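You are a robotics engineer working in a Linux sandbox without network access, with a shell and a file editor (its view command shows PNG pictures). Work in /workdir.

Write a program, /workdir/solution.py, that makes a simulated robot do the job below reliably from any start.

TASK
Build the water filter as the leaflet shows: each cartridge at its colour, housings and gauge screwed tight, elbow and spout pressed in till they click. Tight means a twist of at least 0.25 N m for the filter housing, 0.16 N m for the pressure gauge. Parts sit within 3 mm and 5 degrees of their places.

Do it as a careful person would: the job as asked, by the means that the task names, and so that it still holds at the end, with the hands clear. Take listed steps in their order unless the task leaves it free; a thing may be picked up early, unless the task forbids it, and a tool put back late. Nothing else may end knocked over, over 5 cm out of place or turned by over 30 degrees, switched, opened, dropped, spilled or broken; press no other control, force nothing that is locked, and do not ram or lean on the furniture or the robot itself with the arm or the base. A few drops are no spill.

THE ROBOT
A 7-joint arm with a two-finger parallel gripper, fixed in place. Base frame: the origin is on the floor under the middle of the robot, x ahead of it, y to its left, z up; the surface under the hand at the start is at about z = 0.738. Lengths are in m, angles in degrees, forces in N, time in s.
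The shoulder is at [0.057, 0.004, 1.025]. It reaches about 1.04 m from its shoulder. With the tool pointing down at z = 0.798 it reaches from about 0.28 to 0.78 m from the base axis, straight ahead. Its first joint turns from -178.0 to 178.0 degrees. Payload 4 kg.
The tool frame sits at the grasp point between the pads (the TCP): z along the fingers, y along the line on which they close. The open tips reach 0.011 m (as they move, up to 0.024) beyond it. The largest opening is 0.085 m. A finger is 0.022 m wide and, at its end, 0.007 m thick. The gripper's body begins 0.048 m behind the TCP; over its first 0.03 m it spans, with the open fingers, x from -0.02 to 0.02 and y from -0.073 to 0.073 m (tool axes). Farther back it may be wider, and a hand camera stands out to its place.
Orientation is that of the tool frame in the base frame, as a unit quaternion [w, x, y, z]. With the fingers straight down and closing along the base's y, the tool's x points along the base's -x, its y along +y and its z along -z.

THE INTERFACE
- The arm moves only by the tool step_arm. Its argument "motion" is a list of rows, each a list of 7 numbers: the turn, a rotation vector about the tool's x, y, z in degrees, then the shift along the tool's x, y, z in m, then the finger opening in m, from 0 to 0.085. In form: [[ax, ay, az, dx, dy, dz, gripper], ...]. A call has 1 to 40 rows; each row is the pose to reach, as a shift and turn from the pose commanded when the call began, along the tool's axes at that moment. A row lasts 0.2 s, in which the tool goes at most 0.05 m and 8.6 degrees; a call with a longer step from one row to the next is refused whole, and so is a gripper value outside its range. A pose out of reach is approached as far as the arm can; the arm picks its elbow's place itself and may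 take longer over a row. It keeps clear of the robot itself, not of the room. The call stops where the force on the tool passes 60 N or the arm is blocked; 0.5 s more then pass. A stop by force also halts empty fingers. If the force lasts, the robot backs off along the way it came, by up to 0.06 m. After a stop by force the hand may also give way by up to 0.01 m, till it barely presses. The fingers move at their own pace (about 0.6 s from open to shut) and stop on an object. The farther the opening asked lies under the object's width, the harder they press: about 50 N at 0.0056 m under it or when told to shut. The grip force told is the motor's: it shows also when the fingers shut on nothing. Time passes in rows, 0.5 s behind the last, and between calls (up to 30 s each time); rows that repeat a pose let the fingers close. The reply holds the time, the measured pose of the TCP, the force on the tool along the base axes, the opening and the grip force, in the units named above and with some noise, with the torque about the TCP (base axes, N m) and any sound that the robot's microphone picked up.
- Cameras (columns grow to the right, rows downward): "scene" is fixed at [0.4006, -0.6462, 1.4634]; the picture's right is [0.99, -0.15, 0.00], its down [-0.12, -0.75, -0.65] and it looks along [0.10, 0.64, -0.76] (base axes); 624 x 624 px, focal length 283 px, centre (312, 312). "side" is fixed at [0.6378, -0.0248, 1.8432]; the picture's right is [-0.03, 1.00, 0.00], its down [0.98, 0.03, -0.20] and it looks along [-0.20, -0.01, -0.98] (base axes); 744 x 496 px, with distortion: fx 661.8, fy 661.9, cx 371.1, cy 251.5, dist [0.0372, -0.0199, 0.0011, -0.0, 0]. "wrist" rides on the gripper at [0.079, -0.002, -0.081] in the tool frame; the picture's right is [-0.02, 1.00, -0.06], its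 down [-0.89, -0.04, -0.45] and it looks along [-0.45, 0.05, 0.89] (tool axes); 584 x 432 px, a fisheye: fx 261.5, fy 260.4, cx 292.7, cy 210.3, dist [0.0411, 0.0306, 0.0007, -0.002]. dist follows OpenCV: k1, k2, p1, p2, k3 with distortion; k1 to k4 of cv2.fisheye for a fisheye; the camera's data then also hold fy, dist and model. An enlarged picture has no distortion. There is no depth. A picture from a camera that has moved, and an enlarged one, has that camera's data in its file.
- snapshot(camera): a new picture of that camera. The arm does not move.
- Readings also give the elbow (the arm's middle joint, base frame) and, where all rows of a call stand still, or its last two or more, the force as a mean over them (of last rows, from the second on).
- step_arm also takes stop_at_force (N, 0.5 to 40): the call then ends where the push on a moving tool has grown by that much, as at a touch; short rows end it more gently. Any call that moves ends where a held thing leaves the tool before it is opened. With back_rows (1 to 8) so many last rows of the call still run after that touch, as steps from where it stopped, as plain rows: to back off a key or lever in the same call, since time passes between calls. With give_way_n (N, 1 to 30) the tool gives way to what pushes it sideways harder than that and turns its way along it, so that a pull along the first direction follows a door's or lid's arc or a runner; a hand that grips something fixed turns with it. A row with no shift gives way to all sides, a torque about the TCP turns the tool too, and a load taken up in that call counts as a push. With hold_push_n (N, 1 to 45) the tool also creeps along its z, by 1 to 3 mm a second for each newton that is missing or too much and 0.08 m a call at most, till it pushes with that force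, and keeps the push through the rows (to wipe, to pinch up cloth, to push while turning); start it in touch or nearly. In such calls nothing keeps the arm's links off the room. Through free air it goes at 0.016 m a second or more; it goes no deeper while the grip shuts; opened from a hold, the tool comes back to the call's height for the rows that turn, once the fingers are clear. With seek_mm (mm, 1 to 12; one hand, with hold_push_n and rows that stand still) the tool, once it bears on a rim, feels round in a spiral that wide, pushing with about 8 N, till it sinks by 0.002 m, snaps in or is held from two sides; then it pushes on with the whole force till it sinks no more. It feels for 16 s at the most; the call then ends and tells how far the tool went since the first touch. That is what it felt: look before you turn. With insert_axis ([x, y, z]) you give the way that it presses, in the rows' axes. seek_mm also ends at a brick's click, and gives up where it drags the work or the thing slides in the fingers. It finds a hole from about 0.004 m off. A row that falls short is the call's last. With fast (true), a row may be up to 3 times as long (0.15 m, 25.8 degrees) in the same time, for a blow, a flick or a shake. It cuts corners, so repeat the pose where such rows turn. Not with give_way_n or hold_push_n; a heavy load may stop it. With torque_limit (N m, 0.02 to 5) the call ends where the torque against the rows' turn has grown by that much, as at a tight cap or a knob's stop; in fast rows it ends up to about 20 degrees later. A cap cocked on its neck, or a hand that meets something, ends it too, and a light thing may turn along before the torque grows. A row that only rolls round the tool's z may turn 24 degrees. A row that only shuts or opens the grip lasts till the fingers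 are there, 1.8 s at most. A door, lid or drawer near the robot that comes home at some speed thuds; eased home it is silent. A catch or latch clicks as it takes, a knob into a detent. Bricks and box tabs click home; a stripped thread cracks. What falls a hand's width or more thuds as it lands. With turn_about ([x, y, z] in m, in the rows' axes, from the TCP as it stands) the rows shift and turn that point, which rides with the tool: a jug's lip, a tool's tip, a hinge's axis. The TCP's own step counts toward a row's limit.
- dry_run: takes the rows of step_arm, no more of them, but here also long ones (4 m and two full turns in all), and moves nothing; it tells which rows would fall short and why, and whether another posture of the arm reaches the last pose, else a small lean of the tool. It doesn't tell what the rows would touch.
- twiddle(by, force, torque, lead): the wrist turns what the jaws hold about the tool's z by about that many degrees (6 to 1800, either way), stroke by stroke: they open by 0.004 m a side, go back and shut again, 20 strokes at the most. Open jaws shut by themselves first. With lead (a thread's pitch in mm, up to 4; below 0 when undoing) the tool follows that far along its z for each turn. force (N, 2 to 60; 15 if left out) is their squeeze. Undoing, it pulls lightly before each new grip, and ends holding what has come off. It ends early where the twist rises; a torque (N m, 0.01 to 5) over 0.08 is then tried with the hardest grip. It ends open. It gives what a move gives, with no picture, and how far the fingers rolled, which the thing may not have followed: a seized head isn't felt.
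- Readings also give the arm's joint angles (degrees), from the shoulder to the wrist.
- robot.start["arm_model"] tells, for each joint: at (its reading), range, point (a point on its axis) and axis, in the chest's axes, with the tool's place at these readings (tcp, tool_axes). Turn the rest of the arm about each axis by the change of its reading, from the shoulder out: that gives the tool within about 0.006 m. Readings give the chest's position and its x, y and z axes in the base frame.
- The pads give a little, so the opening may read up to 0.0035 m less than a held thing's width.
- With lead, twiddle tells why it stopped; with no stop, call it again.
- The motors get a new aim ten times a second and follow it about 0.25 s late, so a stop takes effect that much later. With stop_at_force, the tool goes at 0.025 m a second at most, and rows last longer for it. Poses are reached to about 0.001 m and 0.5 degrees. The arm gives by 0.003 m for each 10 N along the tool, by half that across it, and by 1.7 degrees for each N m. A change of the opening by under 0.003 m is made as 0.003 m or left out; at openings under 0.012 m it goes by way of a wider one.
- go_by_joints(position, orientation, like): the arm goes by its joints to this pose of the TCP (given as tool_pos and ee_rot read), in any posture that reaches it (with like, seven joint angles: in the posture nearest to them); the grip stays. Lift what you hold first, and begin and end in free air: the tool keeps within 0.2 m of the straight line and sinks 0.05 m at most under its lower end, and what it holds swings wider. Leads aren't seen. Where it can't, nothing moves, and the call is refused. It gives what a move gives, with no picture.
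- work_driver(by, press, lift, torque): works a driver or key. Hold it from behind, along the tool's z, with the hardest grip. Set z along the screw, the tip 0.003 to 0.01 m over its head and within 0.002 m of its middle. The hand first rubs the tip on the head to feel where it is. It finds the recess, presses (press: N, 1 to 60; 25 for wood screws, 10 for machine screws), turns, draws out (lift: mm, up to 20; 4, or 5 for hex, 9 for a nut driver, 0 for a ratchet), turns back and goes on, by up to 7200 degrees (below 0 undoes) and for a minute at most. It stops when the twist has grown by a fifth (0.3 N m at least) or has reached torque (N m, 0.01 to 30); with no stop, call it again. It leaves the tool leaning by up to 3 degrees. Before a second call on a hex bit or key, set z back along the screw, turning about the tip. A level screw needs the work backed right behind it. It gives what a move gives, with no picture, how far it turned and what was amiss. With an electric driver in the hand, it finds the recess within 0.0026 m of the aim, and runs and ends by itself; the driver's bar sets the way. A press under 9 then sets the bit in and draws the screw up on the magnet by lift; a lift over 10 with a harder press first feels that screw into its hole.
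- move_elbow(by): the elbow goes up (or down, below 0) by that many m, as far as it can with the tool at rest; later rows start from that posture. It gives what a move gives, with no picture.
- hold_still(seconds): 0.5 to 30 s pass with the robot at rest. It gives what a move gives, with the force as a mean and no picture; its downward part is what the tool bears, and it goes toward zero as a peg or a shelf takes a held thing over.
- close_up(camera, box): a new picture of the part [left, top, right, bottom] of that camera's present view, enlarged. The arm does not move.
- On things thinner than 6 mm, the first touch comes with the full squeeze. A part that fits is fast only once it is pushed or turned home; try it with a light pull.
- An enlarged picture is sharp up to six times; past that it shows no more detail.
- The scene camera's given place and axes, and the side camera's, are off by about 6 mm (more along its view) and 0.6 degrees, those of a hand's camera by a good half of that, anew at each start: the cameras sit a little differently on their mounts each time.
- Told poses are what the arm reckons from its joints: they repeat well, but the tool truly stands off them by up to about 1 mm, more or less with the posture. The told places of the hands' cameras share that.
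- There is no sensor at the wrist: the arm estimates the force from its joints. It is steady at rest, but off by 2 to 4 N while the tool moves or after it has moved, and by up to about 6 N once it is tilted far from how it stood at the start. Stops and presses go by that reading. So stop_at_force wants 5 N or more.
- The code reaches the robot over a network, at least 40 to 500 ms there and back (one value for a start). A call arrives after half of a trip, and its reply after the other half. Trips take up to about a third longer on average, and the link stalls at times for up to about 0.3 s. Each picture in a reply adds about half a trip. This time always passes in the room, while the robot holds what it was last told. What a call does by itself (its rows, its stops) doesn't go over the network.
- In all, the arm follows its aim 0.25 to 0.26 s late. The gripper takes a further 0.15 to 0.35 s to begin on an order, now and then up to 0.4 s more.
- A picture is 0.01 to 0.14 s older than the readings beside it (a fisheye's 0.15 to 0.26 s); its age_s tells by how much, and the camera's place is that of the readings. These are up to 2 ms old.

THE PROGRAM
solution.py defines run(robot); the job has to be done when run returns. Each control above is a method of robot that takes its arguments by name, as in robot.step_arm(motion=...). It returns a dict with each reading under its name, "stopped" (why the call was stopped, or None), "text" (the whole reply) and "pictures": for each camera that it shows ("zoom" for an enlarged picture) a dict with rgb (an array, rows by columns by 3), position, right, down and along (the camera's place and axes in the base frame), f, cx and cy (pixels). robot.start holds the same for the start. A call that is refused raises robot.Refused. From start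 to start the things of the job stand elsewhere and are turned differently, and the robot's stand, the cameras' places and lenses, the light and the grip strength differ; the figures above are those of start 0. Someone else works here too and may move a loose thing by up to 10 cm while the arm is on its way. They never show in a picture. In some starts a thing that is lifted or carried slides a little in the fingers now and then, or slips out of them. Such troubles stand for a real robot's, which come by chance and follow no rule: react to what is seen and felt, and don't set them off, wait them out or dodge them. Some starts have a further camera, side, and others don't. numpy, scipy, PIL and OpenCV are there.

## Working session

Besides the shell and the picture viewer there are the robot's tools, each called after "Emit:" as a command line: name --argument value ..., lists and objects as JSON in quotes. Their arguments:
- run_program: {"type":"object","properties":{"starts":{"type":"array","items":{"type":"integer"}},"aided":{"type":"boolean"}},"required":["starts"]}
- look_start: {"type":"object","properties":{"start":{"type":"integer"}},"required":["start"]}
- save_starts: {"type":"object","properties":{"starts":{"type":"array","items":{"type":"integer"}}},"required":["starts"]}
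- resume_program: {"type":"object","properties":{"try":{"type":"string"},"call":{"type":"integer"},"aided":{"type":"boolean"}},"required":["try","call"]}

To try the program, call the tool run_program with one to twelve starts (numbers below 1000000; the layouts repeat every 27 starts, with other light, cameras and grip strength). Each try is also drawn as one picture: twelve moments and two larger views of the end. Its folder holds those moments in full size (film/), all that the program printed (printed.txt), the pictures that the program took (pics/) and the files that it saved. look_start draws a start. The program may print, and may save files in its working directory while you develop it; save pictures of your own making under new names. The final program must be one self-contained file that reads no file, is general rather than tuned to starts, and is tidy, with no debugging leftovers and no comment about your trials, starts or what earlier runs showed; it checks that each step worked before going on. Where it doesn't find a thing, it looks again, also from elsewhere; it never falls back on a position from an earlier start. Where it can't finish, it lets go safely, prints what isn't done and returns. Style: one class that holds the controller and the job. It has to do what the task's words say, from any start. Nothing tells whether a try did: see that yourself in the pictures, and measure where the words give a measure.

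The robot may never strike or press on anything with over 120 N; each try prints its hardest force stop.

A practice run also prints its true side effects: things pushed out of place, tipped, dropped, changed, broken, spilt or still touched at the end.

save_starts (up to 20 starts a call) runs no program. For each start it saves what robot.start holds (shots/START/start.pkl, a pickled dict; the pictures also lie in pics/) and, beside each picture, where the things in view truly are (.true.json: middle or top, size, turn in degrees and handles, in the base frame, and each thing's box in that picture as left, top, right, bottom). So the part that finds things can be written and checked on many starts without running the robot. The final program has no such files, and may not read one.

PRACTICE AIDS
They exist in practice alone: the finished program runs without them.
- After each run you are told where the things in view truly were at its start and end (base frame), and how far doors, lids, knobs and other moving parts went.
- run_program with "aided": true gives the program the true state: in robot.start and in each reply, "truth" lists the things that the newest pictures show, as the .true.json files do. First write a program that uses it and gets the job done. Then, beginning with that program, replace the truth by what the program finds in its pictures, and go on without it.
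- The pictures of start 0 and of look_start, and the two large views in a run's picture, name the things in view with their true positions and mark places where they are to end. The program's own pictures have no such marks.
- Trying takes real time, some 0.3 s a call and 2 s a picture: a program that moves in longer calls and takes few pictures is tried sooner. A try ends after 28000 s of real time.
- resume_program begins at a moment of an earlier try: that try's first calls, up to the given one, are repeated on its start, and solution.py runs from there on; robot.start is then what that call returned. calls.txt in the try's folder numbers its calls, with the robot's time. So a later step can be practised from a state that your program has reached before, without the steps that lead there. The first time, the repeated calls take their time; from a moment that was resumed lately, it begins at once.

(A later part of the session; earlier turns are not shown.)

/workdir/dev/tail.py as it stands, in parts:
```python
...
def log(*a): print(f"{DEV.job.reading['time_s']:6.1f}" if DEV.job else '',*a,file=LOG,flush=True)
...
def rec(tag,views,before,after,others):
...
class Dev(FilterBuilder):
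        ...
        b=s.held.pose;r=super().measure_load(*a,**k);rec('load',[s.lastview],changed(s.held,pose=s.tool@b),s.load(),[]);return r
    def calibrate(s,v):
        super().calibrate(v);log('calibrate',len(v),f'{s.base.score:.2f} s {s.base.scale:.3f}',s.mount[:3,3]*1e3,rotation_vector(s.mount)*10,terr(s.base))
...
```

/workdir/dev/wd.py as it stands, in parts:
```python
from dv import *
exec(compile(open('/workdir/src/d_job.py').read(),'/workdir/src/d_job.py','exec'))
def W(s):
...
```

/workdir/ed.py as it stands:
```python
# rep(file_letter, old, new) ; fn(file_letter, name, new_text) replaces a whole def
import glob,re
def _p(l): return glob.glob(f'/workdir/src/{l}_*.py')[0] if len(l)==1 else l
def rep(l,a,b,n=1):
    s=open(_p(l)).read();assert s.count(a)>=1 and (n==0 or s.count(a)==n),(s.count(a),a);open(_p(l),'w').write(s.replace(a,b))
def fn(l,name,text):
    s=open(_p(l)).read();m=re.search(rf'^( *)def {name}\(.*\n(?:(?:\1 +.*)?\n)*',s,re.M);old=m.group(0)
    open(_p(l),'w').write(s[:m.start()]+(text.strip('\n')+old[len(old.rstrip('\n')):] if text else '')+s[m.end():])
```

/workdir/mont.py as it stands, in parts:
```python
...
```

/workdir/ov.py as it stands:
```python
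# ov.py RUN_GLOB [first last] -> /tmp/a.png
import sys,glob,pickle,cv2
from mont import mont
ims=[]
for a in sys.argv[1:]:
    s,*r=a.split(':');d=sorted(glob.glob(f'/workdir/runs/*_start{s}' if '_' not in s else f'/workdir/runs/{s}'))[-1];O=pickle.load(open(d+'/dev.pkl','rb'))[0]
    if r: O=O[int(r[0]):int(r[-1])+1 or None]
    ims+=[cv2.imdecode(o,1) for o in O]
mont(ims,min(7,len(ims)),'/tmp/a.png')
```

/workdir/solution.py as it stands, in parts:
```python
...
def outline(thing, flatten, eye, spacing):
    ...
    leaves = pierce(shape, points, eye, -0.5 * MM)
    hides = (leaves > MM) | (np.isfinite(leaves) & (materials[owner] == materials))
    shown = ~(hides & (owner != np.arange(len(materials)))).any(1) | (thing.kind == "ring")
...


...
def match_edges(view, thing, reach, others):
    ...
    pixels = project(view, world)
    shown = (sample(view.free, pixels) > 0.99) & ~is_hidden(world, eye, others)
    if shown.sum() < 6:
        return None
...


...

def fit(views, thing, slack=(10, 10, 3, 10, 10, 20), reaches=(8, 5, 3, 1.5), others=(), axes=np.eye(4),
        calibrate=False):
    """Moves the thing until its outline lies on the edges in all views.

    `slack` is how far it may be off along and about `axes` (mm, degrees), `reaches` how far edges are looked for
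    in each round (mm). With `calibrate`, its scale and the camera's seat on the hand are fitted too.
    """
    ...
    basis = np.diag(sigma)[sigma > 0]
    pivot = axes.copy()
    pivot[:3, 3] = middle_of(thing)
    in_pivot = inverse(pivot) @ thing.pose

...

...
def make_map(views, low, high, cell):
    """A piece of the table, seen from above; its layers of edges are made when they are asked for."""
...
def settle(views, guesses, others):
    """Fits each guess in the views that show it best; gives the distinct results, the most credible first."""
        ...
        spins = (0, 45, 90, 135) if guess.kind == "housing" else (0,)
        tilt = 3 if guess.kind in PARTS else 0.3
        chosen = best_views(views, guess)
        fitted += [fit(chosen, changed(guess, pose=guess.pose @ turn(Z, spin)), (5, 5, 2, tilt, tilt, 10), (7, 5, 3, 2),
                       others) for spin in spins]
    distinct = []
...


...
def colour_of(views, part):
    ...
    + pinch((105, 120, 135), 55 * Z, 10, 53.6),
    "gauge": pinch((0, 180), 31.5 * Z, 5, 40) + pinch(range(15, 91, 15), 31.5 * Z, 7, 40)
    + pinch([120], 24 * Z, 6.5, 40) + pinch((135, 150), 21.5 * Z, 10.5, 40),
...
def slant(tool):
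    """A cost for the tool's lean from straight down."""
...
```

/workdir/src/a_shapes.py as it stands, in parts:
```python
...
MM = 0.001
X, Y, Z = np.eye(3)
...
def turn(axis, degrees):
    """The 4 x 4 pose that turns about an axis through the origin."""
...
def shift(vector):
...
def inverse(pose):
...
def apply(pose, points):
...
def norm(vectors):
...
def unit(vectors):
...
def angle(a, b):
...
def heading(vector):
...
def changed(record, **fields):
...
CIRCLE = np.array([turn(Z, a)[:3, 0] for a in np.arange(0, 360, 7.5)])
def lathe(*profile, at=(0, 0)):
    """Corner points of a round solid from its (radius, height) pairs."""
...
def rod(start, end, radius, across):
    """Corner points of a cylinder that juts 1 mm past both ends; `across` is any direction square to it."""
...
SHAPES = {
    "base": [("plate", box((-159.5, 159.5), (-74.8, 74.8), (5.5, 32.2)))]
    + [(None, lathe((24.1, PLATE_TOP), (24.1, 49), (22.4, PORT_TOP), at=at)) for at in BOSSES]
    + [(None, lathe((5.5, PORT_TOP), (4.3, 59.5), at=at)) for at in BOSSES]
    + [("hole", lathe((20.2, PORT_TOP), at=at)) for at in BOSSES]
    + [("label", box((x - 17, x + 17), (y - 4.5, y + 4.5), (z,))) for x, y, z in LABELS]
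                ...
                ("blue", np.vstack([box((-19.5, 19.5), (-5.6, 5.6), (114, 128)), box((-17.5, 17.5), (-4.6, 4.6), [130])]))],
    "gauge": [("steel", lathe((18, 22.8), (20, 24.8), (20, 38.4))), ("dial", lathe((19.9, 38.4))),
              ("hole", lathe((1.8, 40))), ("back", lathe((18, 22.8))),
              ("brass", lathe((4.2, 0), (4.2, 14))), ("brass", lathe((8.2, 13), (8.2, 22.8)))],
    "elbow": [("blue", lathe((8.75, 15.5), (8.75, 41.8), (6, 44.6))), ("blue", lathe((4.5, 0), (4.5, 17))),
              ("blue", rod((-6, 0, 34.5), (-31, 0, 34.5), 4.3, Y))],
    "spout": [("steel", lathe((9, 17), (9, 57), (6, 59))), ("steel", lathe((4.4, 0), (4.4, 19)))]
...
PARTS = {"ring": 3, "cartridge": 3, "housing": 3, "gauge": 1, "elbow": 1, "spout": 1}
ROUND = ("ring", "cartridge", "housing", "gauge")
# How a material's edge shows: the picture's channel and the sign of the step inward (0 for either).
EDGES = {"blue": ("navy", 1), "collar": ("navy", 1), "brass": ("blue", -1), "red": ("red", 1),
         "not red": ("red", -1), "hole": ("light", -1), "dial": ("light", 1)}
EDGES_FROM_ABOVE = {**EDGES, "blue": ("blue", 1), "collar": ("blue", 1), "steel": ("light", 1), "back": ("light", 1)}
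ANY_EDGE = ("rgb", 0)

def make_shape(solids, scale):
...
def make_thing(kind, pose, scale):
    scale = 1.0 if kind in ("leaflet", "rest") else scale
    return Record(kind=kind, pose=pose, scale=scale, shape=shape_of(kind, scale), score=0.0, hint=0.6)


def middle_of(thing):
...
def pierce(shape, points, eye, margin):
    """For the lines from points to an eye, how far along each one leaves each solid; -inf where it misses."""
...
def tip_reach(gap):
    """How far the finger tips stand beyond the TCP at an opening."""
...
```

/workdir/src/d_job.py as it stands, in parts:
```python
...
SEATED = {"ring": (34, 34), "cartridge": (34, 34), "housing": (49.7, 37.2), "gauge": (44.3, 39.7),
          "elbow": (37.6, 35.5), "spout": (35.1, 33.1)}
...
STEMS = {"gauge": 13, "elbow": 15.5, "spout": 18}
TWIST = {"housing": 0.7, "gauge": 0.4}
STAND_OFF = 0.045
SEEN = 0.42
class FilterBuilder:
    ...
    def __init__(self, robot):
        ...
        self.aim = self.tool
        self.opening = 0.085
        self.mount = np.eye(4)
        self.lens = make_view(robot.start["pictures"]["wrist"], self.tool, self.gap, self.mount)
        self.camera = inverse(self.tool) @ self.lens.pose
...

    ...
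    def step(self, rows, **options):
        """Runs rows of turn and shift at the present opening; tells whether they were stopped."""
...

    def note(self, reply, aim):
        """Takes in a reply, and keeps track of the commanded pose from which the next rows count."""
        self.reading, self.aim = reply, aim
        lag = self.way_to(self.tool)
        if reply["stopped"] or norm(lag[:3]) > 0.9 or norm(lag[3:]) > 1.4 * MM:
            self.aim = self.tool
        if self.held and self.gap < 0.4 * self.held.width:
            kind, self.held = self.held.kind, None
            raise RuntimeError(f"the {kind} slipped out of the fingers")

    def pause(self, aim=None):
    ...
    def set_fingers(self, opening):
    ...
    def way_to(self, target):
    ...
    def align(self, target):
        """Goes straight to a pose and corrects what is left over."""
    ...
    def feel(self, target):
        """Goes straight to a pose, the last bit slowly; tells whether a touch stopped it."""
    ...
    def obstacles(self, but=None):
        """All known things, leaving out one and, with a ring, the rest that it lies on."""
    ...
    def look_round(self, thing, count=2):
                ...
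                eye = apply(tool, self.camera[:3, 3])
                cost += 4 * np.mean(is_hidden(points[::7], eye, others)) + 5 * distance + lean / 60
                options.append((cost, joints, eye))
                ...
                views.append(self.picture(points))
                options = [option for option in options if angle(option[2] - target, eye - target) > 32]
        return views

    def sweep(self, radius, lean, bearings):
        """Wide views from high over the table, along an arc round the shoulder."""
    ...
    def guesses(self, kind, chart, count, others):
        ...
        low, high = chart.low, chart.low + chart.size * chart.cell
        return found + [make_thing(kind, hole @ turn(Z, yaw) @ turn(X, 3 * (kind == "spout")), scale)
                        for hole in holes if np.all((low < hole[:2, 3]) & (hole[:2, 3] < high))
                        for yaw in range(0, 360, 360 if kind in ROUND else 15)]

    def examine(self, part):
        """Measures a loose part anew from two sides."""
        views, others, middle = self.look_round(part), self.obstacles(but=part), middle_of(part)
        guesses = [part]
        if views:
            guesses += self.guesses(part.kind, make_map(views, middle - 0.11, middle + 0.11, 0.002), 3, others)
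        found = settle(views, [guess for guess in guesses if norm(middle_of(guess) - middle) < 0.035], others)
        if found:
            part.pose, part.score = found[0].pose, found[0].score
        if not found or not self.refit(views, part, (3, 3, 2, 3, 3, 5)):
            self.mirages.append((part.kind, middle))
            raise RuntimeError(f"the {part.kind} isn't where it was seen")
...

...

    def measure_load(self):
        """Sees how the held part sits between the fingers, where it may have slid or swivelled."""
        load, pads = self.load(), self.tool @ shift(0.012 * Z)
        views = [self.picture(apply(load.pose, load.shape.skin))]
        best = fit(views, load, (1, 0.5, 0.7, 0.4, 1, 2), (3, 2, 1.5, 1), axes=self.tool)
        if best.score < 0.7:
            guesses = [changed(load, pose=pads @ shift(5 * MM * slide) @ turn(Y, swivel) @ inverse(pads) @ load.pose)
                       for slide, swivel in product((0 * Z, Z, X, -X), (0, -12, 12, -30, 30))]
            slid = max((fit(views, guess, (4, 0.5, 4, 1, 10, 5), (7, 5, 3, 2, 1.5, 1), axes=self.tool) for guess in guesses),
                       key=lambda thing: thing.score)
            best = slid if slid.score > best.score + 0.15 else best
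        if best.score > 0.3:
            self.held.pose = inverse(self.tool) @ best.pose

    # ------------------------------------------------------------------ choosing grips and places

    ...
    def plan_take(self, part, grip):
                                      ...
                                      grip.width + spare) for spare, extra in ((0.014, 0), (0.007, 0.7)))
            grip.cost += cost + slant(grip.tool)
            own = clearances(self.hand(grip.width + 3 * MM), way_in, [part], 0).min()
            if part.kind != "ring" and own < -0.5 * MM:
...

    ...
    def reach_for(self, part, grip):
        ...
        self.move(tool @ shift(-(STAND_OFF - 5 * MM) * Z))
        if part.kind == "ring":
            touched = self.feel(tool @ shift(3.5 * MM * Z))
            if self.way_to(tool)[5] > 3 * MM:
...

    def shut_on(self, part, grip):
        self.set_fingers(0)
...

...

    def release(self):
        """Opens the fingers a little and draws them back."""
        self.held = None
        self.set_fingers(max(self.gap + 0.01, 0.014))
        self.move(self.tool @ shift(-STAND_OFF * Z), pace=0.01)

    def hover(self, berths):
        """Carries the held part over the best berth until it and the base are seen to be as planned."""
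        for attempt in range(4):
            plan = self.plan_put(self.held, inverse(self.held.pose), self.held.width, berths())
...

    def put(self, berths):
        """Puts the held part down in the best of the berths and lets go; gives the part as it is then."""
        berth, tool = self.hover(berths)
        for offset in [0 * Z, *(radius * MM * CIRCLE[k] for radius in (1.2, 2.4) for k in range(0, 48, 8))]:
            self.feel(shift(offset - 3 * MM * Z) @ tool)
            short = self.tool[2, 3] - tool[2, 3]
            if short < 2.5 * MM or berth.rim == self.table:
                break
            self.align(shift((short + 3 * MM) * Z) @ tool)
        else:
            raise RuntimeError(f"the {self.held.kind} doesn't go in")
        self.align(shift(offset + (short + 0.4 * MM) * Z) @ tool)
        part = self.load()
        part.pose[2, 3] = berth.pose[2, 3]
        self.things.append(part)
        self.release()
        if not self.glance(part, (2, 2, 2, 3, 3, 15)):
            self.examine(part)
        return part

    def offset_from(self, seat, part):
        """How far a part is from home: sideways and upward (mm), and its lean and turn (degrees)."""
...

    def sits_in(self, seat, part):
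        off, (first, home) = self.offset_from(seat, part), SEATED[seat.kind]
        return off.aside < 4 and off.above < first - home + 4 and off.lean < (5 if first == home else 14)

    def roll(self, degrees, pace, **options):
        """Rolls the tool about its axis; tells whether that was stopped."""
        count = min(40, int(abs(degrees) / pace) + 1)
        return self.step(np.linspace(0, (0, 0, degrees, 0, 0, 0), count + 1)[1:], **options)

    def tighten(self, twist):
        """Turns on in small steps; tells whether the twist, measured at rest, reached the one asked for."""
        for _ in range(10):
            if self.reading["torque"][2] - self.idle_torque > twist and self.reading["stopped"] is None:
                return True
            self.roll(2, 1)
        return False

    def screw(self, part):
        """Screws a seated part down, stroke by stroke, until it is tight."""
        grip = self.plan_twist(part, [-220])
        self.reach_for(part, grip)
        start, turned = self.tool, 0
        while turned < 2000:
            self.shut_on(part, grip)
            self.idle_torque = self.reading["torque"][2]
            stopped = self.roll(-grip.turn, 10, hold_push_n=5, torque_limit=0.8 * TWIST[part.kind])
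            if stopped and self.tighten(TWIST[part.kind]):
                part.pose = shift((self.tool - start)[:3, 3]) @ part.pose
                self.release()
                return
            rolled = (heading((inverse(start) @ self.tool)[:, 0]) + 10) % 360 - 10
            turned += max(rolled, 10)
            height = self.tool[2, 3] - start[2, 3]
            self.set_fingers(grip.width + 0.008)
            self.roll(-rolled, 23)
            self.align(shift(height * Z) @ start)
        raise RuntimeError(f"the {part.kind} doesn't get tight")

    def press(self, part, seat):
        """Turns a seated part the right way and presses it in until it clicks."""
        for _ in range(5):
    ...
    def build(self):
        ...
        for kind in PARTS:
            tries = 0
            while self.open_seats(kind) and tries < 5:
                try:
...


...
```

```bash
cd /workdir && cat > /tmp/e.py <<'E'
from ed import *
s=open('src/a_shapes.py').read();a=s.index('    "gauge": [("steel"');b=s.index('    "elbow": [')
rep('a',s[a:b],'''    "gauge": [("steel", lathe((18, 22.2), (20.3, 24.2), (20.3, 37.2), (18.3, 39.2))), ("dial", lathe((18.3, 39.5))),
              ("hole", lathe((2, 39.6))), ("back", lathe((18, 22.2))),
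              ("brass", lathe((3.6, 0), (4.4, 1), (4.4, 14))), ("brass", lathe((8.2, 12.5), (8.2, 22.2)))],
''')
rep('a','("blue", rod((-6, 0, 34.5)','("barb", rod((-6, 0, 34.5)')
s=open('src/a_shapes.py').read();a=s.index('EDGES = {');b=s.index('ANY_EDGE')
rep('a',s[a:b],'''BLUES = ("blue", "collar", "barb")
EDGES = {**dict.fromkeys(BLUES, ("navy", 1)), "brass": ("blue", -1), "red": ("red", 1), "not red": ("red", -1),
         "hole": ("light", -1), "dial": ("light", 1)}
EDGES_FROM_ABOVE = {**EDGES, **dict.fromkeys(BLUES, ("blue", 1)), "steel": ("light", 1), "back": ("light", 1)}
''')
rep('a','score=0.0, hint=0.6)','score=0.0, hint=0.6,\n                  slack=(5, 5, 1.5, tilt, tilt, 10))')
rep('a','''else scale
''','''else scale
    tilt = {"ring": 3, "spout": 3, "gauge": 2, "elbow": 1.5, "housing": 0.7}.get(kind, 0.3)
''')
rep('b','''    hides = (leaves > MM) | (np.isfinite(leaves) & (materials[owner] == materials))''',
'''    tones = np.where(np.isin(materials, BLUES), "blue", materials)
    hides = (leaves > MM) | (np.isfinite(leaves) & (tones[owner] == tones))''')
fn('b','is_hidden','''
def is_hidden(points, eye, things, blue=False):
    """Which points lie behind one of the things, or are blue and lie before a blue piece of one."""
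    hidden = np.zeros(len(points), bool)
    for thing in things:
        if (norm(np.cross(middle_of(thing) - points, unit(eye - points))) < thing.shape.radius).any():
            back = inverse(thing.pose)
            leaves = pierce(thing.shape, apply(back, points), apply(back, eye), 0.5 * MM)
            hidden |= (leaves > 3 * MM).any(1) | blue & np.isfinite(leaves[:, np.isin(thing.shape.materials, BLUES)]).any(1)
    return hidden
''')
rep('b','~is_hidden(world, eye, others)','~is_hidden(world, eye, others, np.isin(materials, BLUES))')
rep('b','''others=(), axes=np.eye(4),
        calibrate=False):''','''others=(), pivot=None, calibrate=False):''')
rep('b','''    `slack` is how far it may be off along and about `axes` (mm, degrees), `reaches` how far edges are looked for
    in each round (mm). With''','''    `slack` is how far it may be off (mm, degrees) along and about the axes of the pose `pivot`, or else the room's
    axes through its middle. `reaches` is how far edges are looked for in each round (mm).
    With''')
rep('b','''    pivot = axes.copy()
    pivot[:3, 3] = middle_of(thing)
''','''    pivot = shift(middle_of(thing)) if pivot is None else pivot
''')
rep('b','def fit(views, thing, slack=(10, 10, 3, 10, 10, 20), reaches=(8, 5, 3, 1.5),','def fit(views, thing, slack, reaches,')
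rep('b','''        tilt = 3 if guess.kind in PARTS else 0.3
''','')
rep('b','''(5, 5, 2, tilt, tilt, 10), (7, 5, 3, 2),
                       others) for spin in spins]''','''guess.slack, (7, 5, 3, 2, 1.5), others)
                   for spin in spins]''')
rep('c','''31.5 * Z, 5, 40)''','''31 * Z, 5, 40)''')
rep('c','''31.5 * Z, 7, 40)''','''31 * Z, 7, 40)''')

fn('d','note','''
    def note(self, reply, aim):
        """Takes in a reply, and keeps track of the commanded pose from which the next rows count."""
        self.reading = reply
        self.aim = self.tool if reply["stopped"] else aim
        self.sounds += str(reply.get("heard") or "")
        if self.held and self.gap < 0.4 * self.held.width:
            kind, self.held = self.held.kind, None
            raise RuntimeError(f"the {kind} slipped out of the fingers")
''')
fn('d','pause','''
    def pause(self):
        self.note(self.robot.hold_still(seconds=0.5), self.aim)
''')
rep('d','''        self.opening = 0.085
        self.mount''','''        self.opening = 0.085
        self.sounds = ""
        self.mount''')
fn('d','move','''
    def short_of(self, target):
        """How far the tool has yet to go along its axis to a pose."""
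        return (inverse(self.tool) @ target)[2, 3]

    def move(self, target, pace=0.02, **options):
        """Goes straight to a pose."""
        way = self.way_to(target)
        count = int(max(norm(way[:3]) / 8, norm(way[3:]) / pace)) + 1
        if self.step(np.linspace(0, way, count + 1)[1:], **options):
            raise RuntimeError(f"a move was stopped: {self.reading['stopped']}")
        lag = self.way_to(self.tool)
        if norm(self.reading["force"]) < 7 and (norm(lag[:3]) > 0.9 or norm(lag[3:]) > 1.4 * MM):
            self.aim = self.tool
''')
rep('d','''        return found + [make_thing(kind, hole @ turn(Z, yaw) @ turn(X, 3 * (kind == "spout")), scale)
''','''        tilt = {"ring": 8, "spout": 3}.get(kind, 1.5)
        return found + [changed(make_thing(kind, hole @ turn(Z, yaw) @ turn(X, 3 * (kind == "spout")), scale),
                                slack=(3, 3, 2, tilt, tilt, 10))
''')
fn('d','examine','''
    def examine(self, part):
        """Measures a part anew from two sides."""
        views, others, middle = self.look_round(part), self.obstacles(but=part), middle_of(part)
        guesses = self.guesses(part.kind, make_map(views, middle - 0.11, middle + 0.11, 0.002), 3, others)
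        found = settle(views, [guess for guess in [part, *guesses] if norm(middle_of(guess) - middle) < 0.035], others)
        if not found or found[0].score < SEEN:
            self.mirages.append((part.kind, middle))
            raise RuntimeError(f"the {part.kind} isn't where it was seen")
        part.pose, part.score, part.colour = found[0].pose, found[0].score, colour_of(views, found[0])
''')
rep('d','''                options = [option for option in options if angle(option[2] - target, eye - target) > 32]
''','''                options = [option for option in options if angle(option[2] - target, eye - target) > 32]
        if not views:
            raise RuntimeError(f"there is no place to look at the {thing.kind} from")
''')
fn('d','measure_load','''
    def measure_load(self):
        """Sees how the held part sits between the fingers, where it may have slid or swivelled."""
        load, pads = self.load(), self.tool @ shift((tip_reach(self.gap) - 0.009) * Z)
        views = [self.picture(apply(load.pose, load.shape.skin))]
        best = fit(views, load, (0.8, 0.5, 0.7, 0.6, 2, 2), (4, 3, 2, 1.5, 1), self.obstacles(), pads)
        if best.score < 0.75:
            guesses = [changed(load, pose=pads @ shift(5 * MM * slide) @ turn(Y, swivel) @ inverse(pads) @ load.pose)
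                       for slide, swivel in product((0 * Z, Z, X, -X), (0, -6, 6, -15, 15, -30, 30))]
            slid = max((fit(views, guess, (4, 0.5, 4, 1, 8, 5), (7, 5, 3, 2, 1.5, 1), self.obstacles(), pads)
                        for guess in guesses), key=lambda thing: thing.score)
            best = slid if slid.score > best.score + 0.12 else best
        if best.score > 0.3:
            self.held.pose = inverse(self.tool) @ best.pose
''')
rep('d','''            grip.cost += cost + slant(grip.tool)
''','''            eye = apply(grip.local, self.camera[:3, 3])
            neck_hides_stem = part.kind == "spout" and angle(eye[:2], -Y[:2]) < 25
            grip.cost += cost + slant(grip.tool) + 3 * neck_hides_stem
''')
s=open('src/d_job.py').read();a=s.index('        if part.kind == "ring":\n            touched');b=s.index('    def shut_on')
rep('d',s[a:b],'''        self.feel(tool @ shift(2.5 * MM * (part.kind == "ring") * Z))
        if self.short_of(tool) > 2.5 * MM:
            raise RuntimeError(f"the fingers met something on their way to the {part.kind}")
        if part.kind == "ring" or self.reading["stopped"]:
            self.move(tool @ shift(min(0, -self.short_of(tool) - 0.7 * MM) * Z))

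''')
fn('d','release','''
    def release(self):
        """Stops pushing, opens the fingers a little and draws them back."""
        self.held = None
        if norm(self.way_to(self.tool)[3:]) > 2 * MM:
            self.move(self.tool)
        self.set_fingers(max(self.gap + 0.01, 0.014))
        self.move(self.aim @ shift(-STAND_OFF * Z), pace=0.01)
''')
fn('d','put','''
    def put(self, berths):
        """Puts the held part down in the best of the berths and lets go; gives the part as it is then."""
        berth, tool = self.hover(berths)
        for offset in [0 * Z, *(radius * MM * CIRCLE[k] for radius in (1.3, 2.6) for k in range(0, 48, 8))]:
            self.feel(shift(offset - 2 * MM * Z) @ tool)
            short = self.tool[2, 3] - tool[2, 3]
            if short < 2.5 * MM or berth.rim == self.table:
                break
            self.move(shift((short + 3 * MM) * Z) @ tool)
        else:
            raise RuntimeError(f"the {self.held.kind} doesn't go in")
        self.move(shift(offset + (short + 0.4 * MM) * Z) @ tool)
        part = self.load()
        part.pose[2, 3] = berth.pose[2, 3]
        self.things.append(part)
        self.release()
        if part.kind not in ROUND or not self.glance(part, (1.5, 1.5, 1, 1.5, 1.5, 15)):
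            self.examine(part)
        return part
''')
fn('d','sits_in','''
    def sits_in(self, seat, part):
        off, (first, home) = self.offset_from(seat, part), SEATED[seat.kind]
        if first == home:
            return off.aside < 4 and off.above < 3 and off.lean < 5
        return off.aside < 8 and off.above < first - home + 6 and off.lean < 20
''')
fn('d','tighten','''
    def tighten(self, twist):
        """Turns on in small steps, for as long as the twist, measured at rest, is under the one asked for."""
        for _ in range(8):
            self.roll(2, 1)
            if self.reading["torque"][2] > twist:
                return
''')
fn('d','screw','''
    def screw(self, part):
        """Screws a seated part down, stroke by stroke, until the twist that letting go takes away is enough."""
        grip = self.plan_twist(part, [-220])
        self.reach_for(part, grip)
        start, turned, (enough, aimed) = self.aim, 0, TWIST[part.kind]
        while turned < 2000:
            self.shut_on(part, grip)
            stopped = self.roll(-grip.turn, 8, hold_push_n=5, torque_limit=0.8 * aimed)
            if stopped:
                self.tighten(aimed)
            loaded = self.reading["torque"][2]
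            rolled, height = (heading((inverse(start) @ self.tool)[:, 0]) + 10) % 360 - 10, self.tool[2, 3] - start[2, 3]
            self.set_fingers(grip.width + 0.008)
            if stopped and loaded - self.reading["torque"][2] > enough:
                self.release()
                return
            aimed = TWIST[part.kind][1] + max(0, self.reading["torque"][2])
            turned += max(rolled, 30)
            self.roll(-rolled, 23)
            self.align(shift(height * Z) @ start)
        raise RuntimeError(f"the {part.kind} doesn't get tight")
''')
rep('d','TWIST = {"housing": 0.7, "gauge": 0.4}','TWIST = {"housing": (0.45, 0.7), "gauge": (0.26, 0.42)}  # N m: the least that is accepted, and what is aimed for')
fn('d','press','''
    def orient(self, part, seat):
        """Turns a seated part the right way, checking after every larger turn, and ends holding it from above."""
        for _ in range(5):
            off = self.offset_from(seat, part).turn
            grip = self.plan_twist(part, [-off, 360 * np.sign(off) - off] if part.kind == "elbow" else [-off])
            self.reach_for(part, grip)
            self.shut_on(part, grip)
            height = self.offset_from(seat, part).above * MM
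            upright = self.spot_on(self.base, seat.at, SEATED[seat.kind][1]) @ shift(height * Z)
            for degrees in np.linspace(off, off + grip.turn, int(abs(grip.turn) / 30) + 2)[1:]:
                self.move(upright @ turn(Z, degrees) @ grip.local)
            part.pose = upright @ turn(Z, off + grip.turn)
            if abs(off) < 8 and abs(off + grip.turn) < 1:
                return
            self.release()
        raise RuntimeError(f"the {part.kind} can't be turned the right way")

    def press(self, part, seat):
        """Presses a seated part straight down, ever harder, until it clicks."""
        self.orient(part, seat)
        self.pause()
        idle = np.array(self.reading["force"])
        for _ in range(30):
            push = self.reading["force"] - idle
            if "snap" in self.sounds or norm(self.reading["force"]) > 54:
                break
            way = MM * np.r_[np.clip(0.1 * push[:2], -1, 1), -2 if push[2] < 40 else -1.2]
            if self.step([np.r_[0, 0, 0, way @ self.aim[:3, :3]]]):
                break
        self.release()
        if "snap" not in self.sounds:
            raise RuntimeError(f"the {part.kind} didn't click")
''')
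rep('d','''            tries = 0
            while''','''            tries, self.sounds = 0, ""
            while''')
rep('dev/tail.py','''    def calibrate(s,v):''','''    def look_round(s,*a,**k):
        s.lastviews=super().look_round(*a,**k);return s.lastviews
    def examine(s,part):
        b=changed(part);s.lastviews=None;tag='NOTFOUND'
        try: super().examine(part);tag='exam'
        finally: s.lastviews and rec(tag,s.lastviews,b,part,s.obstacles(but=part))
    def calibrate(s,v):''')
E
./py /tmp/e.py; cat > dev/e14.py <<'E'
def _c(s,part,seat,old=Dev.confirm):
    old(s,part,seat)
    if part.kind=='spout':
        for k in ('elbow','gauge'):
            x=[x for x in s.seats if x.kind==k][0];p=make_thing(k,s.base.pose@x.part,s.base.scale);x.part=None;size=MM*s.base.scale
            s.base.shape=make_shape(SHAPES['base']+[(None,apply(q.part,c*size)/size) for q in s.seats if q.part is not None for _,c in SHAPES[q.kind]],s.base.scale)
            s.things.append(p);g=s.plan_twist(p,[-60]);s.reach_for(p,g);s.shut_on(p,g);T=[]
            for i in range(10 if k=='elbow' else 30): s.roll(2,1);T.append(f"{s.reading['torque'][2]}{s.reading.get('heard') or ''}")
            s.release();log('OVERTURN',k,' '.join(T))
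Dev.confirm=_c
E
./mk dev "MAXSET=2"; cat dev/e14.py >> solution.py
```

```text
(no output)
```

Emit:
run_program --starts '[13,4,3]' --aided true

```text
start 13: the program ran to its end; ended at 1519 s after 918 calls; force stops 0; side effects: none; picture: runs/022_start13/film.png
truly, at the start (base frame, m): filter base middle [0.564, 0.079, 0.765], turned -4.0 degrees; sealing ring middle [0.572, 0.259, 0.754], turned 80.0 degrees; white cartridge middle [0.414, -0.224, 0.785], turned 119.0 degrees; sealing ring middle [0.663, 0.247, 0.754], turned 97.0 degrees; black cartridge middle [0.504, 0.278, 0.785], turned 142.0 degrees; sealing ring middle [0.753, 0.228, 0.754], turned 80.0 degrees; orange cartridge middle [0.573, 0.364, 0.785], turned -62.0 degrees; filter housing middle [0.404, -0.115, 0.763], turned 17.0 degrees; filter housing middle [0.701, 0.397, 0.8], turned -90.0 degrees; filter housing middle [0.654, -0.152, 0.763], turned 126.0 degrees; pressure gauge middle [0.493, -0.321, 0.769], turned 150.0 degrees; inlet elbow middle [0.388, -0.303, 0.743], turned 144.0 degrees; swan-neck spout middle [0.581, -0.333, 0.821], turned 13.0 degrees; seal rest middle [0.666, 0.243, 0.744], turned -100.0 degrees
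truly, at the end (base frame, m): filter base middle [0.564, 0.079, 0.765], turned -5.0 degrees; sealing ring middle [0.567, 0.114, 0.771], turned 71.0 degrees; white cartridge middle [0.468, 0.121, 0.818], turned 157.0 degrees; sealing ring middle [0.468, 0.121, 0.771], turned 89.0 degrees; black cartridge middle [0.567, 0.114, 0.818], turned 125.0 degrees; sealing ring middle [0.664, 0.105, 0.771], turned 154.0 degrees; orange cartridge middle [0.664, 0.105, 0.818], turned -86.0 degrees; filter housing middle [0.567, 0.113, 0.838], turned -108.0 degrees; filter housing middle [0.469, 0.121, 0.838], turned -143.0 degrees; filter housing middle [0.665, 0.105, 0.838], turned -123.0 degrees; pressure gauge middle [0.511, 0.039, 0.794], turned 43.0 degrees; inlet elbow middle [0.423, 0.046, 0.793], turned -5.0 degrees; swan-neck spout middle [0.683, -0.001, 0.848], turned -6.0 degrees
Looking again: the housing doesn't go in
While setting a part down: there is no clear path
Looking again: the gauge slipped out of the fingers
Not done: gauge, elbow

start 4: the program ran to its end; ended at 371 s after 187 calls; force stops 0; side effects: wf base is still touched; picture: runs/022_start4/film.png
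truly, at the start (base frame, m): filter base middle [0.492, 0.217, 0.761], turned -67.0 degrees; sealing ring middle [0.401, 0.517, 0.75], turned 70.0 degrees; white cartridge middle [0.363, 0.609, 0.781], turned 87.0 degrees; sealing ring middle [0.493, 0.479, 0.75], turned -134.0 degrees; black cartridge middle [0.59, 0.594, 0.781], turned 144.0 degrees; sealing ring middle [0.579, 0.448, 0.75], turned -131.0 degrees; orange cartridge middle [0.505, 0.565, 0.781], turned -44.0 degrees; filter housing middle [0.368, 0.093, 0.759], turned 84.0 degrees; filter housing middle [0.513, -0.028, 0.759], turned -14.0 degrees; filter housing middle [0.703, 0.07, 0.759], turned -19.0 degrees; pressure gauge middle [0.532, -0.114, 0.75], turned 26.0 degrees; inlet elbow middle [0.439, -0.075, 0.738], turned 59.0 degrees; swan-neck spout middle [0.627, -0.22, 0.819], turned -7.0 degrees; fitting block middle [0.545, -0.179, 0.744], turned -97.0 degrees
truly, at the end (base frame, m): filter base middle [0.492, 0.217, 0.761], turned -67.0 degrees; sealing ring middle [0.397, 0.521, 0.75], turned 70.0 degrees; white cartridge middle [0.363, 0.609, 0.781], turned 87.0 degrees; sealing ring middle [0.525, 0.233, 0.778], turned 163.0 degrees; black cartridge middle [0.59, 0.594, 0.781], turned 144.0 degrees; sealing ring middle [0.528, 0.241, 0.78], turned -176.0 degrees; orange cartridge middle [0.505, 0.565, 0.781], turned -44.0 degrees; filter housing middle [0.368, 0.093, 0.759], turned 84.0 degrees; filter housing middle [0.513, -0.028, 0.759], turned -14.0 degrees; filter housing middle [0.703, 0.07, 0.759], turned -19.0 degrees; pressure gauge middle [0.532, -0.114, 0.75], turned 26.0 degrees; inlet elbow middle [0.439, -0.075, 0.738], turned 59.0 degrees; swan-neck spout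 middle [0.627, -0.22, 0.819], turned -7.0 degrees; seal rest middle [0.49, 0.486, 0.739], turned -110.0 degrees; leaflet middle [0.868, 0.239, 0.863], turned -83.0 degrees; fitting block middle [0.545, -0.179, 0.744], turned -97.0 degrees
Looking again: the ring slipped out of the fingers
Looking again: the fingers missed the ring
Looking again: the ring slipped out of the fingers
enough

start 3: the program ran to its end; ended at 1874 s after 973 calls; force stops 0; side effects: none; picture: runs/022_start3/film.png
truly, at the start (base frame, m): filter base middle [0.487, 0.219, 0.768], turned 140.0 degrees; sealing ring middle [0.357, 0.471, 0.754], turned -89.0 degrees; white cartridge middle [0.47, 0.585, 0.79], turned -81.0 degrees; sealing ring middle [0.447, 0.472, 0.754], turned 117.0 degrees; black cartridge middle [0.641, 0.568, 0.79], turned -19.0 degrees; sealing ring middle [0.531, 0.479, 0.754], turned 86.0 degrees; orange cartridge middle [0.36, 0.577, 0.79], turned 178.0 degrees; filter housing middle [0.491, -0.008, 0.766], turned 112.0 degrees; filter housing middle [0.647, 0.018, 0.766], turned 89.0 degrees; filter housing middle [0.899, 0.052, 0.766], turned 24.0 degrees; pressure gauge middle [0.598, -0.202, 0.757], turned -173.0 degrees; inlet elbow middle [0.53, -0.222, 0.744], turned 69.0 degrees; swan-neck spout middle [0.689, -0.158, 0.83], turned 6.0 degrees; seal rest middle [0.445, 0.473, 0.744], turned -88.0 degrees
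truly, at the end (base frame, m): filter base middle [0.488, 0.218, 0.768], turned 140.0 degrees; sealing ring middle [0.545, 0.121, 0.775], turned -146.0 degrees; white cartridge middle [0.546, 0.121, 0.827], turned -117.0 degrees; sealing ring middle [0.464, 0.188, 0.775], turned 95.0 degrees; black cartridge middle [0.464, 0.189, 0.827], turned -141.0 degrees; sealing ring middle [0.382, 0.257, 0.775], turned 46.0 degrees; orange cartridge middle [0.382, 0.258, 0.827], turned 138.0 degrees; filter housing middle [0.546, 0.12, 0.847], turned 60.0 degrees; filter housing middle [0.464, 0.189, 0.847], turned 76.0 degrees; filter housing middle [0.382, 0.258, 0.847], turned -48.0 degrees; pressure gauge middle [0.56, 0.22, 0.8], turned -139.0 degrees; inlet elbow middle [0.633, 0.159, 0.799], turned 140.0 degrees; swan-neck spout middle [0.432, 0.364, 0.859], turned 140.0 degrees
Looking again: a move was stopped: stopped in row 5: the held thing left the tool; the commanded pose is now the measured one
While setting a part down: the cartridge slipped out of the fingers
Looking again: there is no clear path
While setting a part down: the gauge doesn't go in
Not done: gauge, elbow
```

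```bash
cd /workdir; cat > ev <<'E'
#!/bin/bash
# ev STARTS : only the notable events
for s in "$@"; do echo "#### $s"; ./lg $s | grep -v ' plan \|== next\| stock \|calibrate\|CONFIRM.*True\| twist ' | awk '/#[0-9]+ (refit|load|exam)/{split($0,a,"sc "); if (a[2]+0>=0.55) next} {print}' | sed 's/  */ /g; s/build mount_next mount_next//' | cut -c1-220; done
E
chmod +x ev; ./ev 13 4 3
```

```text
#### 13
 393.4 #45 load housing sc 0.28 moved [-0.1 0.1 0.3] [ 0.4 -0.2 0.3] err [2.4 1.8 0.9] tilt 90.5/91
 442.4 SETBACK RuntimeError: the housing doesn't go in <  put
 767.8 #68 load housing sc 0.45 moved [ 1.2 -1.3 -18.6] [-0.6 6.0 0.5] err [-2.1 3.1 7.4] tilt 84.1/90
 772.4 REFUSED go_by_joints it found no way there; nothing moved [ -2.0 34.6 -0.0 79.4 -82.6 14.9 6.5]
 775.4 REFUSED go_by_joints it found no way there; nothing moved [ -2.0 34.6 -0.0 79.4 -82.6 14.9 6.5]
 909.8 #78 refit gauge sc 0.53 moved [0.0 0.3 0.2] [ 0.0 -0.1 -0.0] err [-0.1 0.5 0.7] tilt 0.4/0
 921.0 SETBACK RuntimeError: the gauge slipped out of the fingers <  put hover travel swing note
1030.3 #87 refit gauge sc 0.48 moved [-1.6 0.9 0.3] [-0.0 -0.1 -0.0] err [-0.1 0.2 0.5] tilt 0.3/0
1260.0 #102 load elbow sc 0.49 moved [0.0 0.0 0.0] [ 0.0 0.0 -0.0] err [ 1.0 0.3 -0.7] tilt 0.1/0 yaw -101.6/-102.0
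1459.8 OVERTURN elbow 0.55 0.45 0.6 0.72 0.71 0.66 0.75 0.92 0.66 0.69
1511.3 OVERTURN gauge 0.62 0.63 0.79 0.95 1.14 1.26 1.06 0.97 0.93 0.85 0.8 0.55 0.59 0.76 0.91 1.06 1.17 1.08 1.02 1.0 0.86 0.82 0.61 0.54 0.6 0.83 0.98 1.17 0.99 1.08
1518.5 end cpu 159
#### 4
 158.8 SETBACK RuntimeError: the ring slipped out of the fingers <  put hover travel swing note
 256.2 SETBACK RuntimeError: the fingers missed the ring <  take shut_on
 370.4 SETBACK RuntimeError: the ring slipped out of the fingers <  put feel step note
 370.4 end cpu 78
#### 3
 302.5 SETBACK RuntimeError: a move was stopped: stopped in row 5: the held thing left the tool; the commanded pose is now the measured one <  take move
 941.9 #72 FAILED housing sc 0.10 moved [0.0 0.0 0.0] [ 0.0 -0.0 -0.0] err [-7.4 -1.9 0.6] tilt 89.9/91
 991.6 #78 load housing sc 0.47 moved [ 1.4 -0.8 -1.3] [-0.4 2.1 -0.2] err [-0.6 0.4 -0.3] tilt 2.0/1
1141.0 SETBACK RuntimeError: there is no clear path <  put hover travel
1812.0 OVERTURN elbow 0.33 0.26 0.29 0.24 0.44 0.37 0.56 0.61 0.69 0.54
1819.0 #129 refit gauge sc 0.50 moved [0.2 0.5 0.1] [ 0.0 -0.0 -0.0] err [0.8 0.3 2.1] tilt 0.8/0
1870.0 OVERTURN gauge 0.97 0.89 1.32 1.13 1.03 0.76 0.93 0.94 0.77 0.67 0.69 0.86 1.06 1.11 1.3 0.98 1.06 1.0 0.9 0.91 0.63 0.63 0.83 0.91 1.15 1.2 1.2 1.07 1.02 0.86
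1874.3 end cpu 170
```

```bash
cd /workdir
./lg 4 140 160 | cut -c1-170; ./lg 4 200 372 | grep -v 'go_b\|plan' | cut -c1-170; ./py ov.py 4:2:20 13:43:47 13:65:70 3:71:78
```

```text
 142.2 .step [ 0.0 0.0 0.0 0.0 0.0 0.0 30.0] p [497.7 434.8 921.4] F [1.8 0.1 0.2] Tz 0.18 g 29.6 
 144.3 .go_b [ 46 57 0 55 0 67 -14] p [506.3 459.0 818.0] F [ 1.4 0.0 -0.3] Tz 0.14 g 29.6 
 145.5 #2 refit ring sc 0.85 moved [-0.3 -0.1 -0.2] [ 0.0 -0.1 0.1] err [-1.2 1.2 0.4] tilt 0.6/0
 147.3 .step [ 0.0 0.1 -0.0 -0.4 -0.1 5.2 21.1] p [505.0 459.4 812.9] F [1.1 0.9 0.8] Tz -0.09 g 20.9 
 150.8 .step [-0.0 -0.0 0.0 -0.0 -0.0 42.5 21.1] {'saf': 8} p [505.7 459.3 772.5] F [ 0.5 -1.0 2.5] Tz 0.02 g 20.9 
 151.6 .step [-0.0 -0.0 0.0 0.0 0.0 -2.7 21.1] p [505.6 459.0 772.9] F [ 1.1 0.8 -0.4] Tz 0.0 g 20.9 
 152.9 .step [0.0 0.0 0.0 0.0 0.0 0.0 0.0] p [505.5 459.1 773.5] F [1.3 1.1 0.4] Tz -0.03 g 6.4 
 154.6 .step [ -0.0 0.2 -0.2 -0.0 -0.1 -35.3 0.0] p [505.8 459.1 808.5] F [1.5 1.6 0.7] Tz -0.16 g 6.1 
 155.8 #3 load ring sc 0.83 moved [-0.5 -0.1 0.7] [0.2 0.4 0.6] err [-1.4 0.7 0.5] tilt 0.3/2
 158.8 .go_b [24 36 0 85 0 57 0] p [533.9 209.2 884.7] F [2.1 0.9 0.7] Tz -0.05 g 0.0 STOP the held thing left the tool; the commanded pose is now the 
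 158.8 SETBACK RuntimeError: the ring slipped out of the fingers < build mount_next mount_next put hover travel swing note
 209.7 stock 21s rest:0.60/0.00@[489 482 738]t0 leaf:0.31/0.63@[ 854 -527 862]t0 bloc:0.66/0.64@[ 544 -178 743]t0 hous:0.60/0.70@[512 -27 758]t90 hous:0.58/0.72@[701 71 7
 209.7 == next ring
 243.1 #4 exam ring sc 0.92 moved [ 0.4 -0.6 1.8] [-0.3 0.2 -0.2] err [-1.5 1.3 0.3] tilt 0.5/0
 245.8 .step [ 0.0 0.0 0.0 0.0 0.0 0.0 30.0] p [578.8 403.0 921.3] F [ 0.2 -0.3 -0.2] Tz 0.04 g 30.4 
 248.6 #6 refit ring sc 0.87 moved [ 0.1 -0.3 -0.2] [ 0.1 -0.0 0.0] err [-1.5 1.0 0.1] tilt 0.4/0
 250.4 .step [ 0.1 0.1 -0.0 -0.2 0.3 5.2 21.1] p [562.6 469.2 813.0] F [0.6 1.2 0.8] Tz -0.07 g 21.2 
 253.8 .step [-0.0 0.0 -0.0 0.0 0.0 42.5 21.1] {'saf': 8} p [562.3 469.1 772.3] F [ 0.0 -0.6 2.6] Tz 0.12 g 21.2 
 254.7 .step [-0.0 0.0 -0.0 -0.0 0.0 -3.1 21.1] p [562.1 469.0 772.8] F [ 0.0 0.4 -0.6] Tz 0.07 g 21.2 
 256.2 .step [0.0 0.0 0.0 0.0 0.0 0.0 0.0] p [563.2 469.6 776.0] F [ 1.1 -0.2 3.9] Tz -0.08 g 0.0 
 256.2 SETBACK RuntimeError: the fingers missed the ring < build mount_next mount_next take shut_on
 257.1 .step [ 0.1 0.1 -0.1 1.0 0.2 -3.0 0.0] p [563.1 469.4 776.1] F [1.1 0.2 1.0] Tz -0.04 g 0.0 
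 258.6 .step [ 0.0 0.0 0.0 0.0 0.0 0.0 14.0] p [563.1 469.4 776.0] F [2.1 1.1 0.3] Tz 0.16 g 13.9 
 260.4 .step [ -0.0 -0.0 -0.0 0.0 0.0 -45.0 14.0] p [563.8 469.6 821.9] F [ 0.4 2.6 -1.4] Tz 0.12 g 13.9 
 262.3 .step [ 0.0 0.0 0.0 0.0 0.0 0.0 85.0] p [563.8 469.7 821.8] F [ 0.4 2.7 -1.5] Tz 0.12 g 85.3 
 310.1 stock 20s rest:0.60/0.00@[489 482 738]t0 leaf:0.44/0.72@[862 240 861]t0 bloc:0.70/0.66@[ 544 -178 743]t0 hous:0.60/0.78@[701 71 758]t90 hous:0.59/0.69@[512 -27 759
 310.1 == next ring
 342.5 #7 exam ring sc 0.91 moved [ 0.5 -0.7 1.9] [-1.1 0.6 1.7] err [-1.3 1.5 0.3] tilt 0.7/0
 345.1 .step [ 0.0 0.0 0.0 0.0 0.0 0.0 30.0] p [576.8 409.9 921.0] F [ 0.7 0.4 -0.5] Tz 0.02 g 29.6 
 347.9 #9 refit ring sc 0.85 moved [-0.0 -0.4 -0.2] [ 0.1 -0.0 0.1] err [-1.3 1.0 0.1] tilt 0.6/0
 349.6 .step [ 0.1 0.1 -0.0 -0.4 0.4 5.2 21.1] p [560.1 475.4 812.8] F [ 2.0 0.1 -0.5] Tz -0.07 g 20.9 
 353.1 .step [-0.0 -0.0 0.0 -0.0 -0.0 42.5 21.1] {'saf': 8} p [560.6 475.6 772.3] F [1.8 1.1 3.0] Tz 0.21 g 20.9 
 354.0 .step [-0.0 -0.0 0.0 0.0 0.0 -3.1 21.1] p [559.9 474.8 772.7] F [ 2.1 2.7 -0.5] Tz 0.14 g 20.9 
 355.3 .step [0.0 0.0 0.0 0.0 0.0 0.0 0.0] p [560.1 474.9 773.2] F [2.0 2.9 0.1] Tz 0.13 g 6.1 
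 357.0 .step [ 0.1 -0.3 -0.0 -0.2 0.2 -35.2 0.0] p [560.0 475.4 808.0] F [ 1.2 -0.8 -1.4] Tz 0.0 g 6.1 
 358.1 #10 load ring sc 0.84 moved [-1.0 -0.3 -0.8] [ 1.2 -0.8 -1.3] err [-1.1 0.3 0.2] tilt 0.6/0
 363.9 #11 refit base sc 0.78 moved [ 0.0 -0.7 0.7] [-0.0 -0.0 -0.0] err [-1.4 0.9 -0.1] tilt 0.1/0 yaw -66.5/-67.0
 365.6 #12 load ring sc 0.81 moved [ 0.2 -0.1 -0.0] [ 0.2 -0.2 0.2] err [-0.7 0.8 0.0] tilt 0.3/0
 366.8 .step [-0.0 -0.3 0.0 0.0 0.6 -0.7 0.0] p [527.8 257.8 836.0] F [ 1.0 1.1 -0.3] Tz -0.1 g 6.1 
 370.4 .step [ 0.0 0.0 -0.0 0.9 -0.2 30.2 0.0] {'saf': 8} p [528.1 258.6 807.8] F [ 1.0 1.5 -0.8] Tz 0.12 g 0.0 STOP stopped in row 11: the held thing left the tool; the 
 370.4 SETBACK RuntimeError: the ring slipped out of the fingers < build mount_next mount_next put feel step note
 370.4 end cpu 78
```

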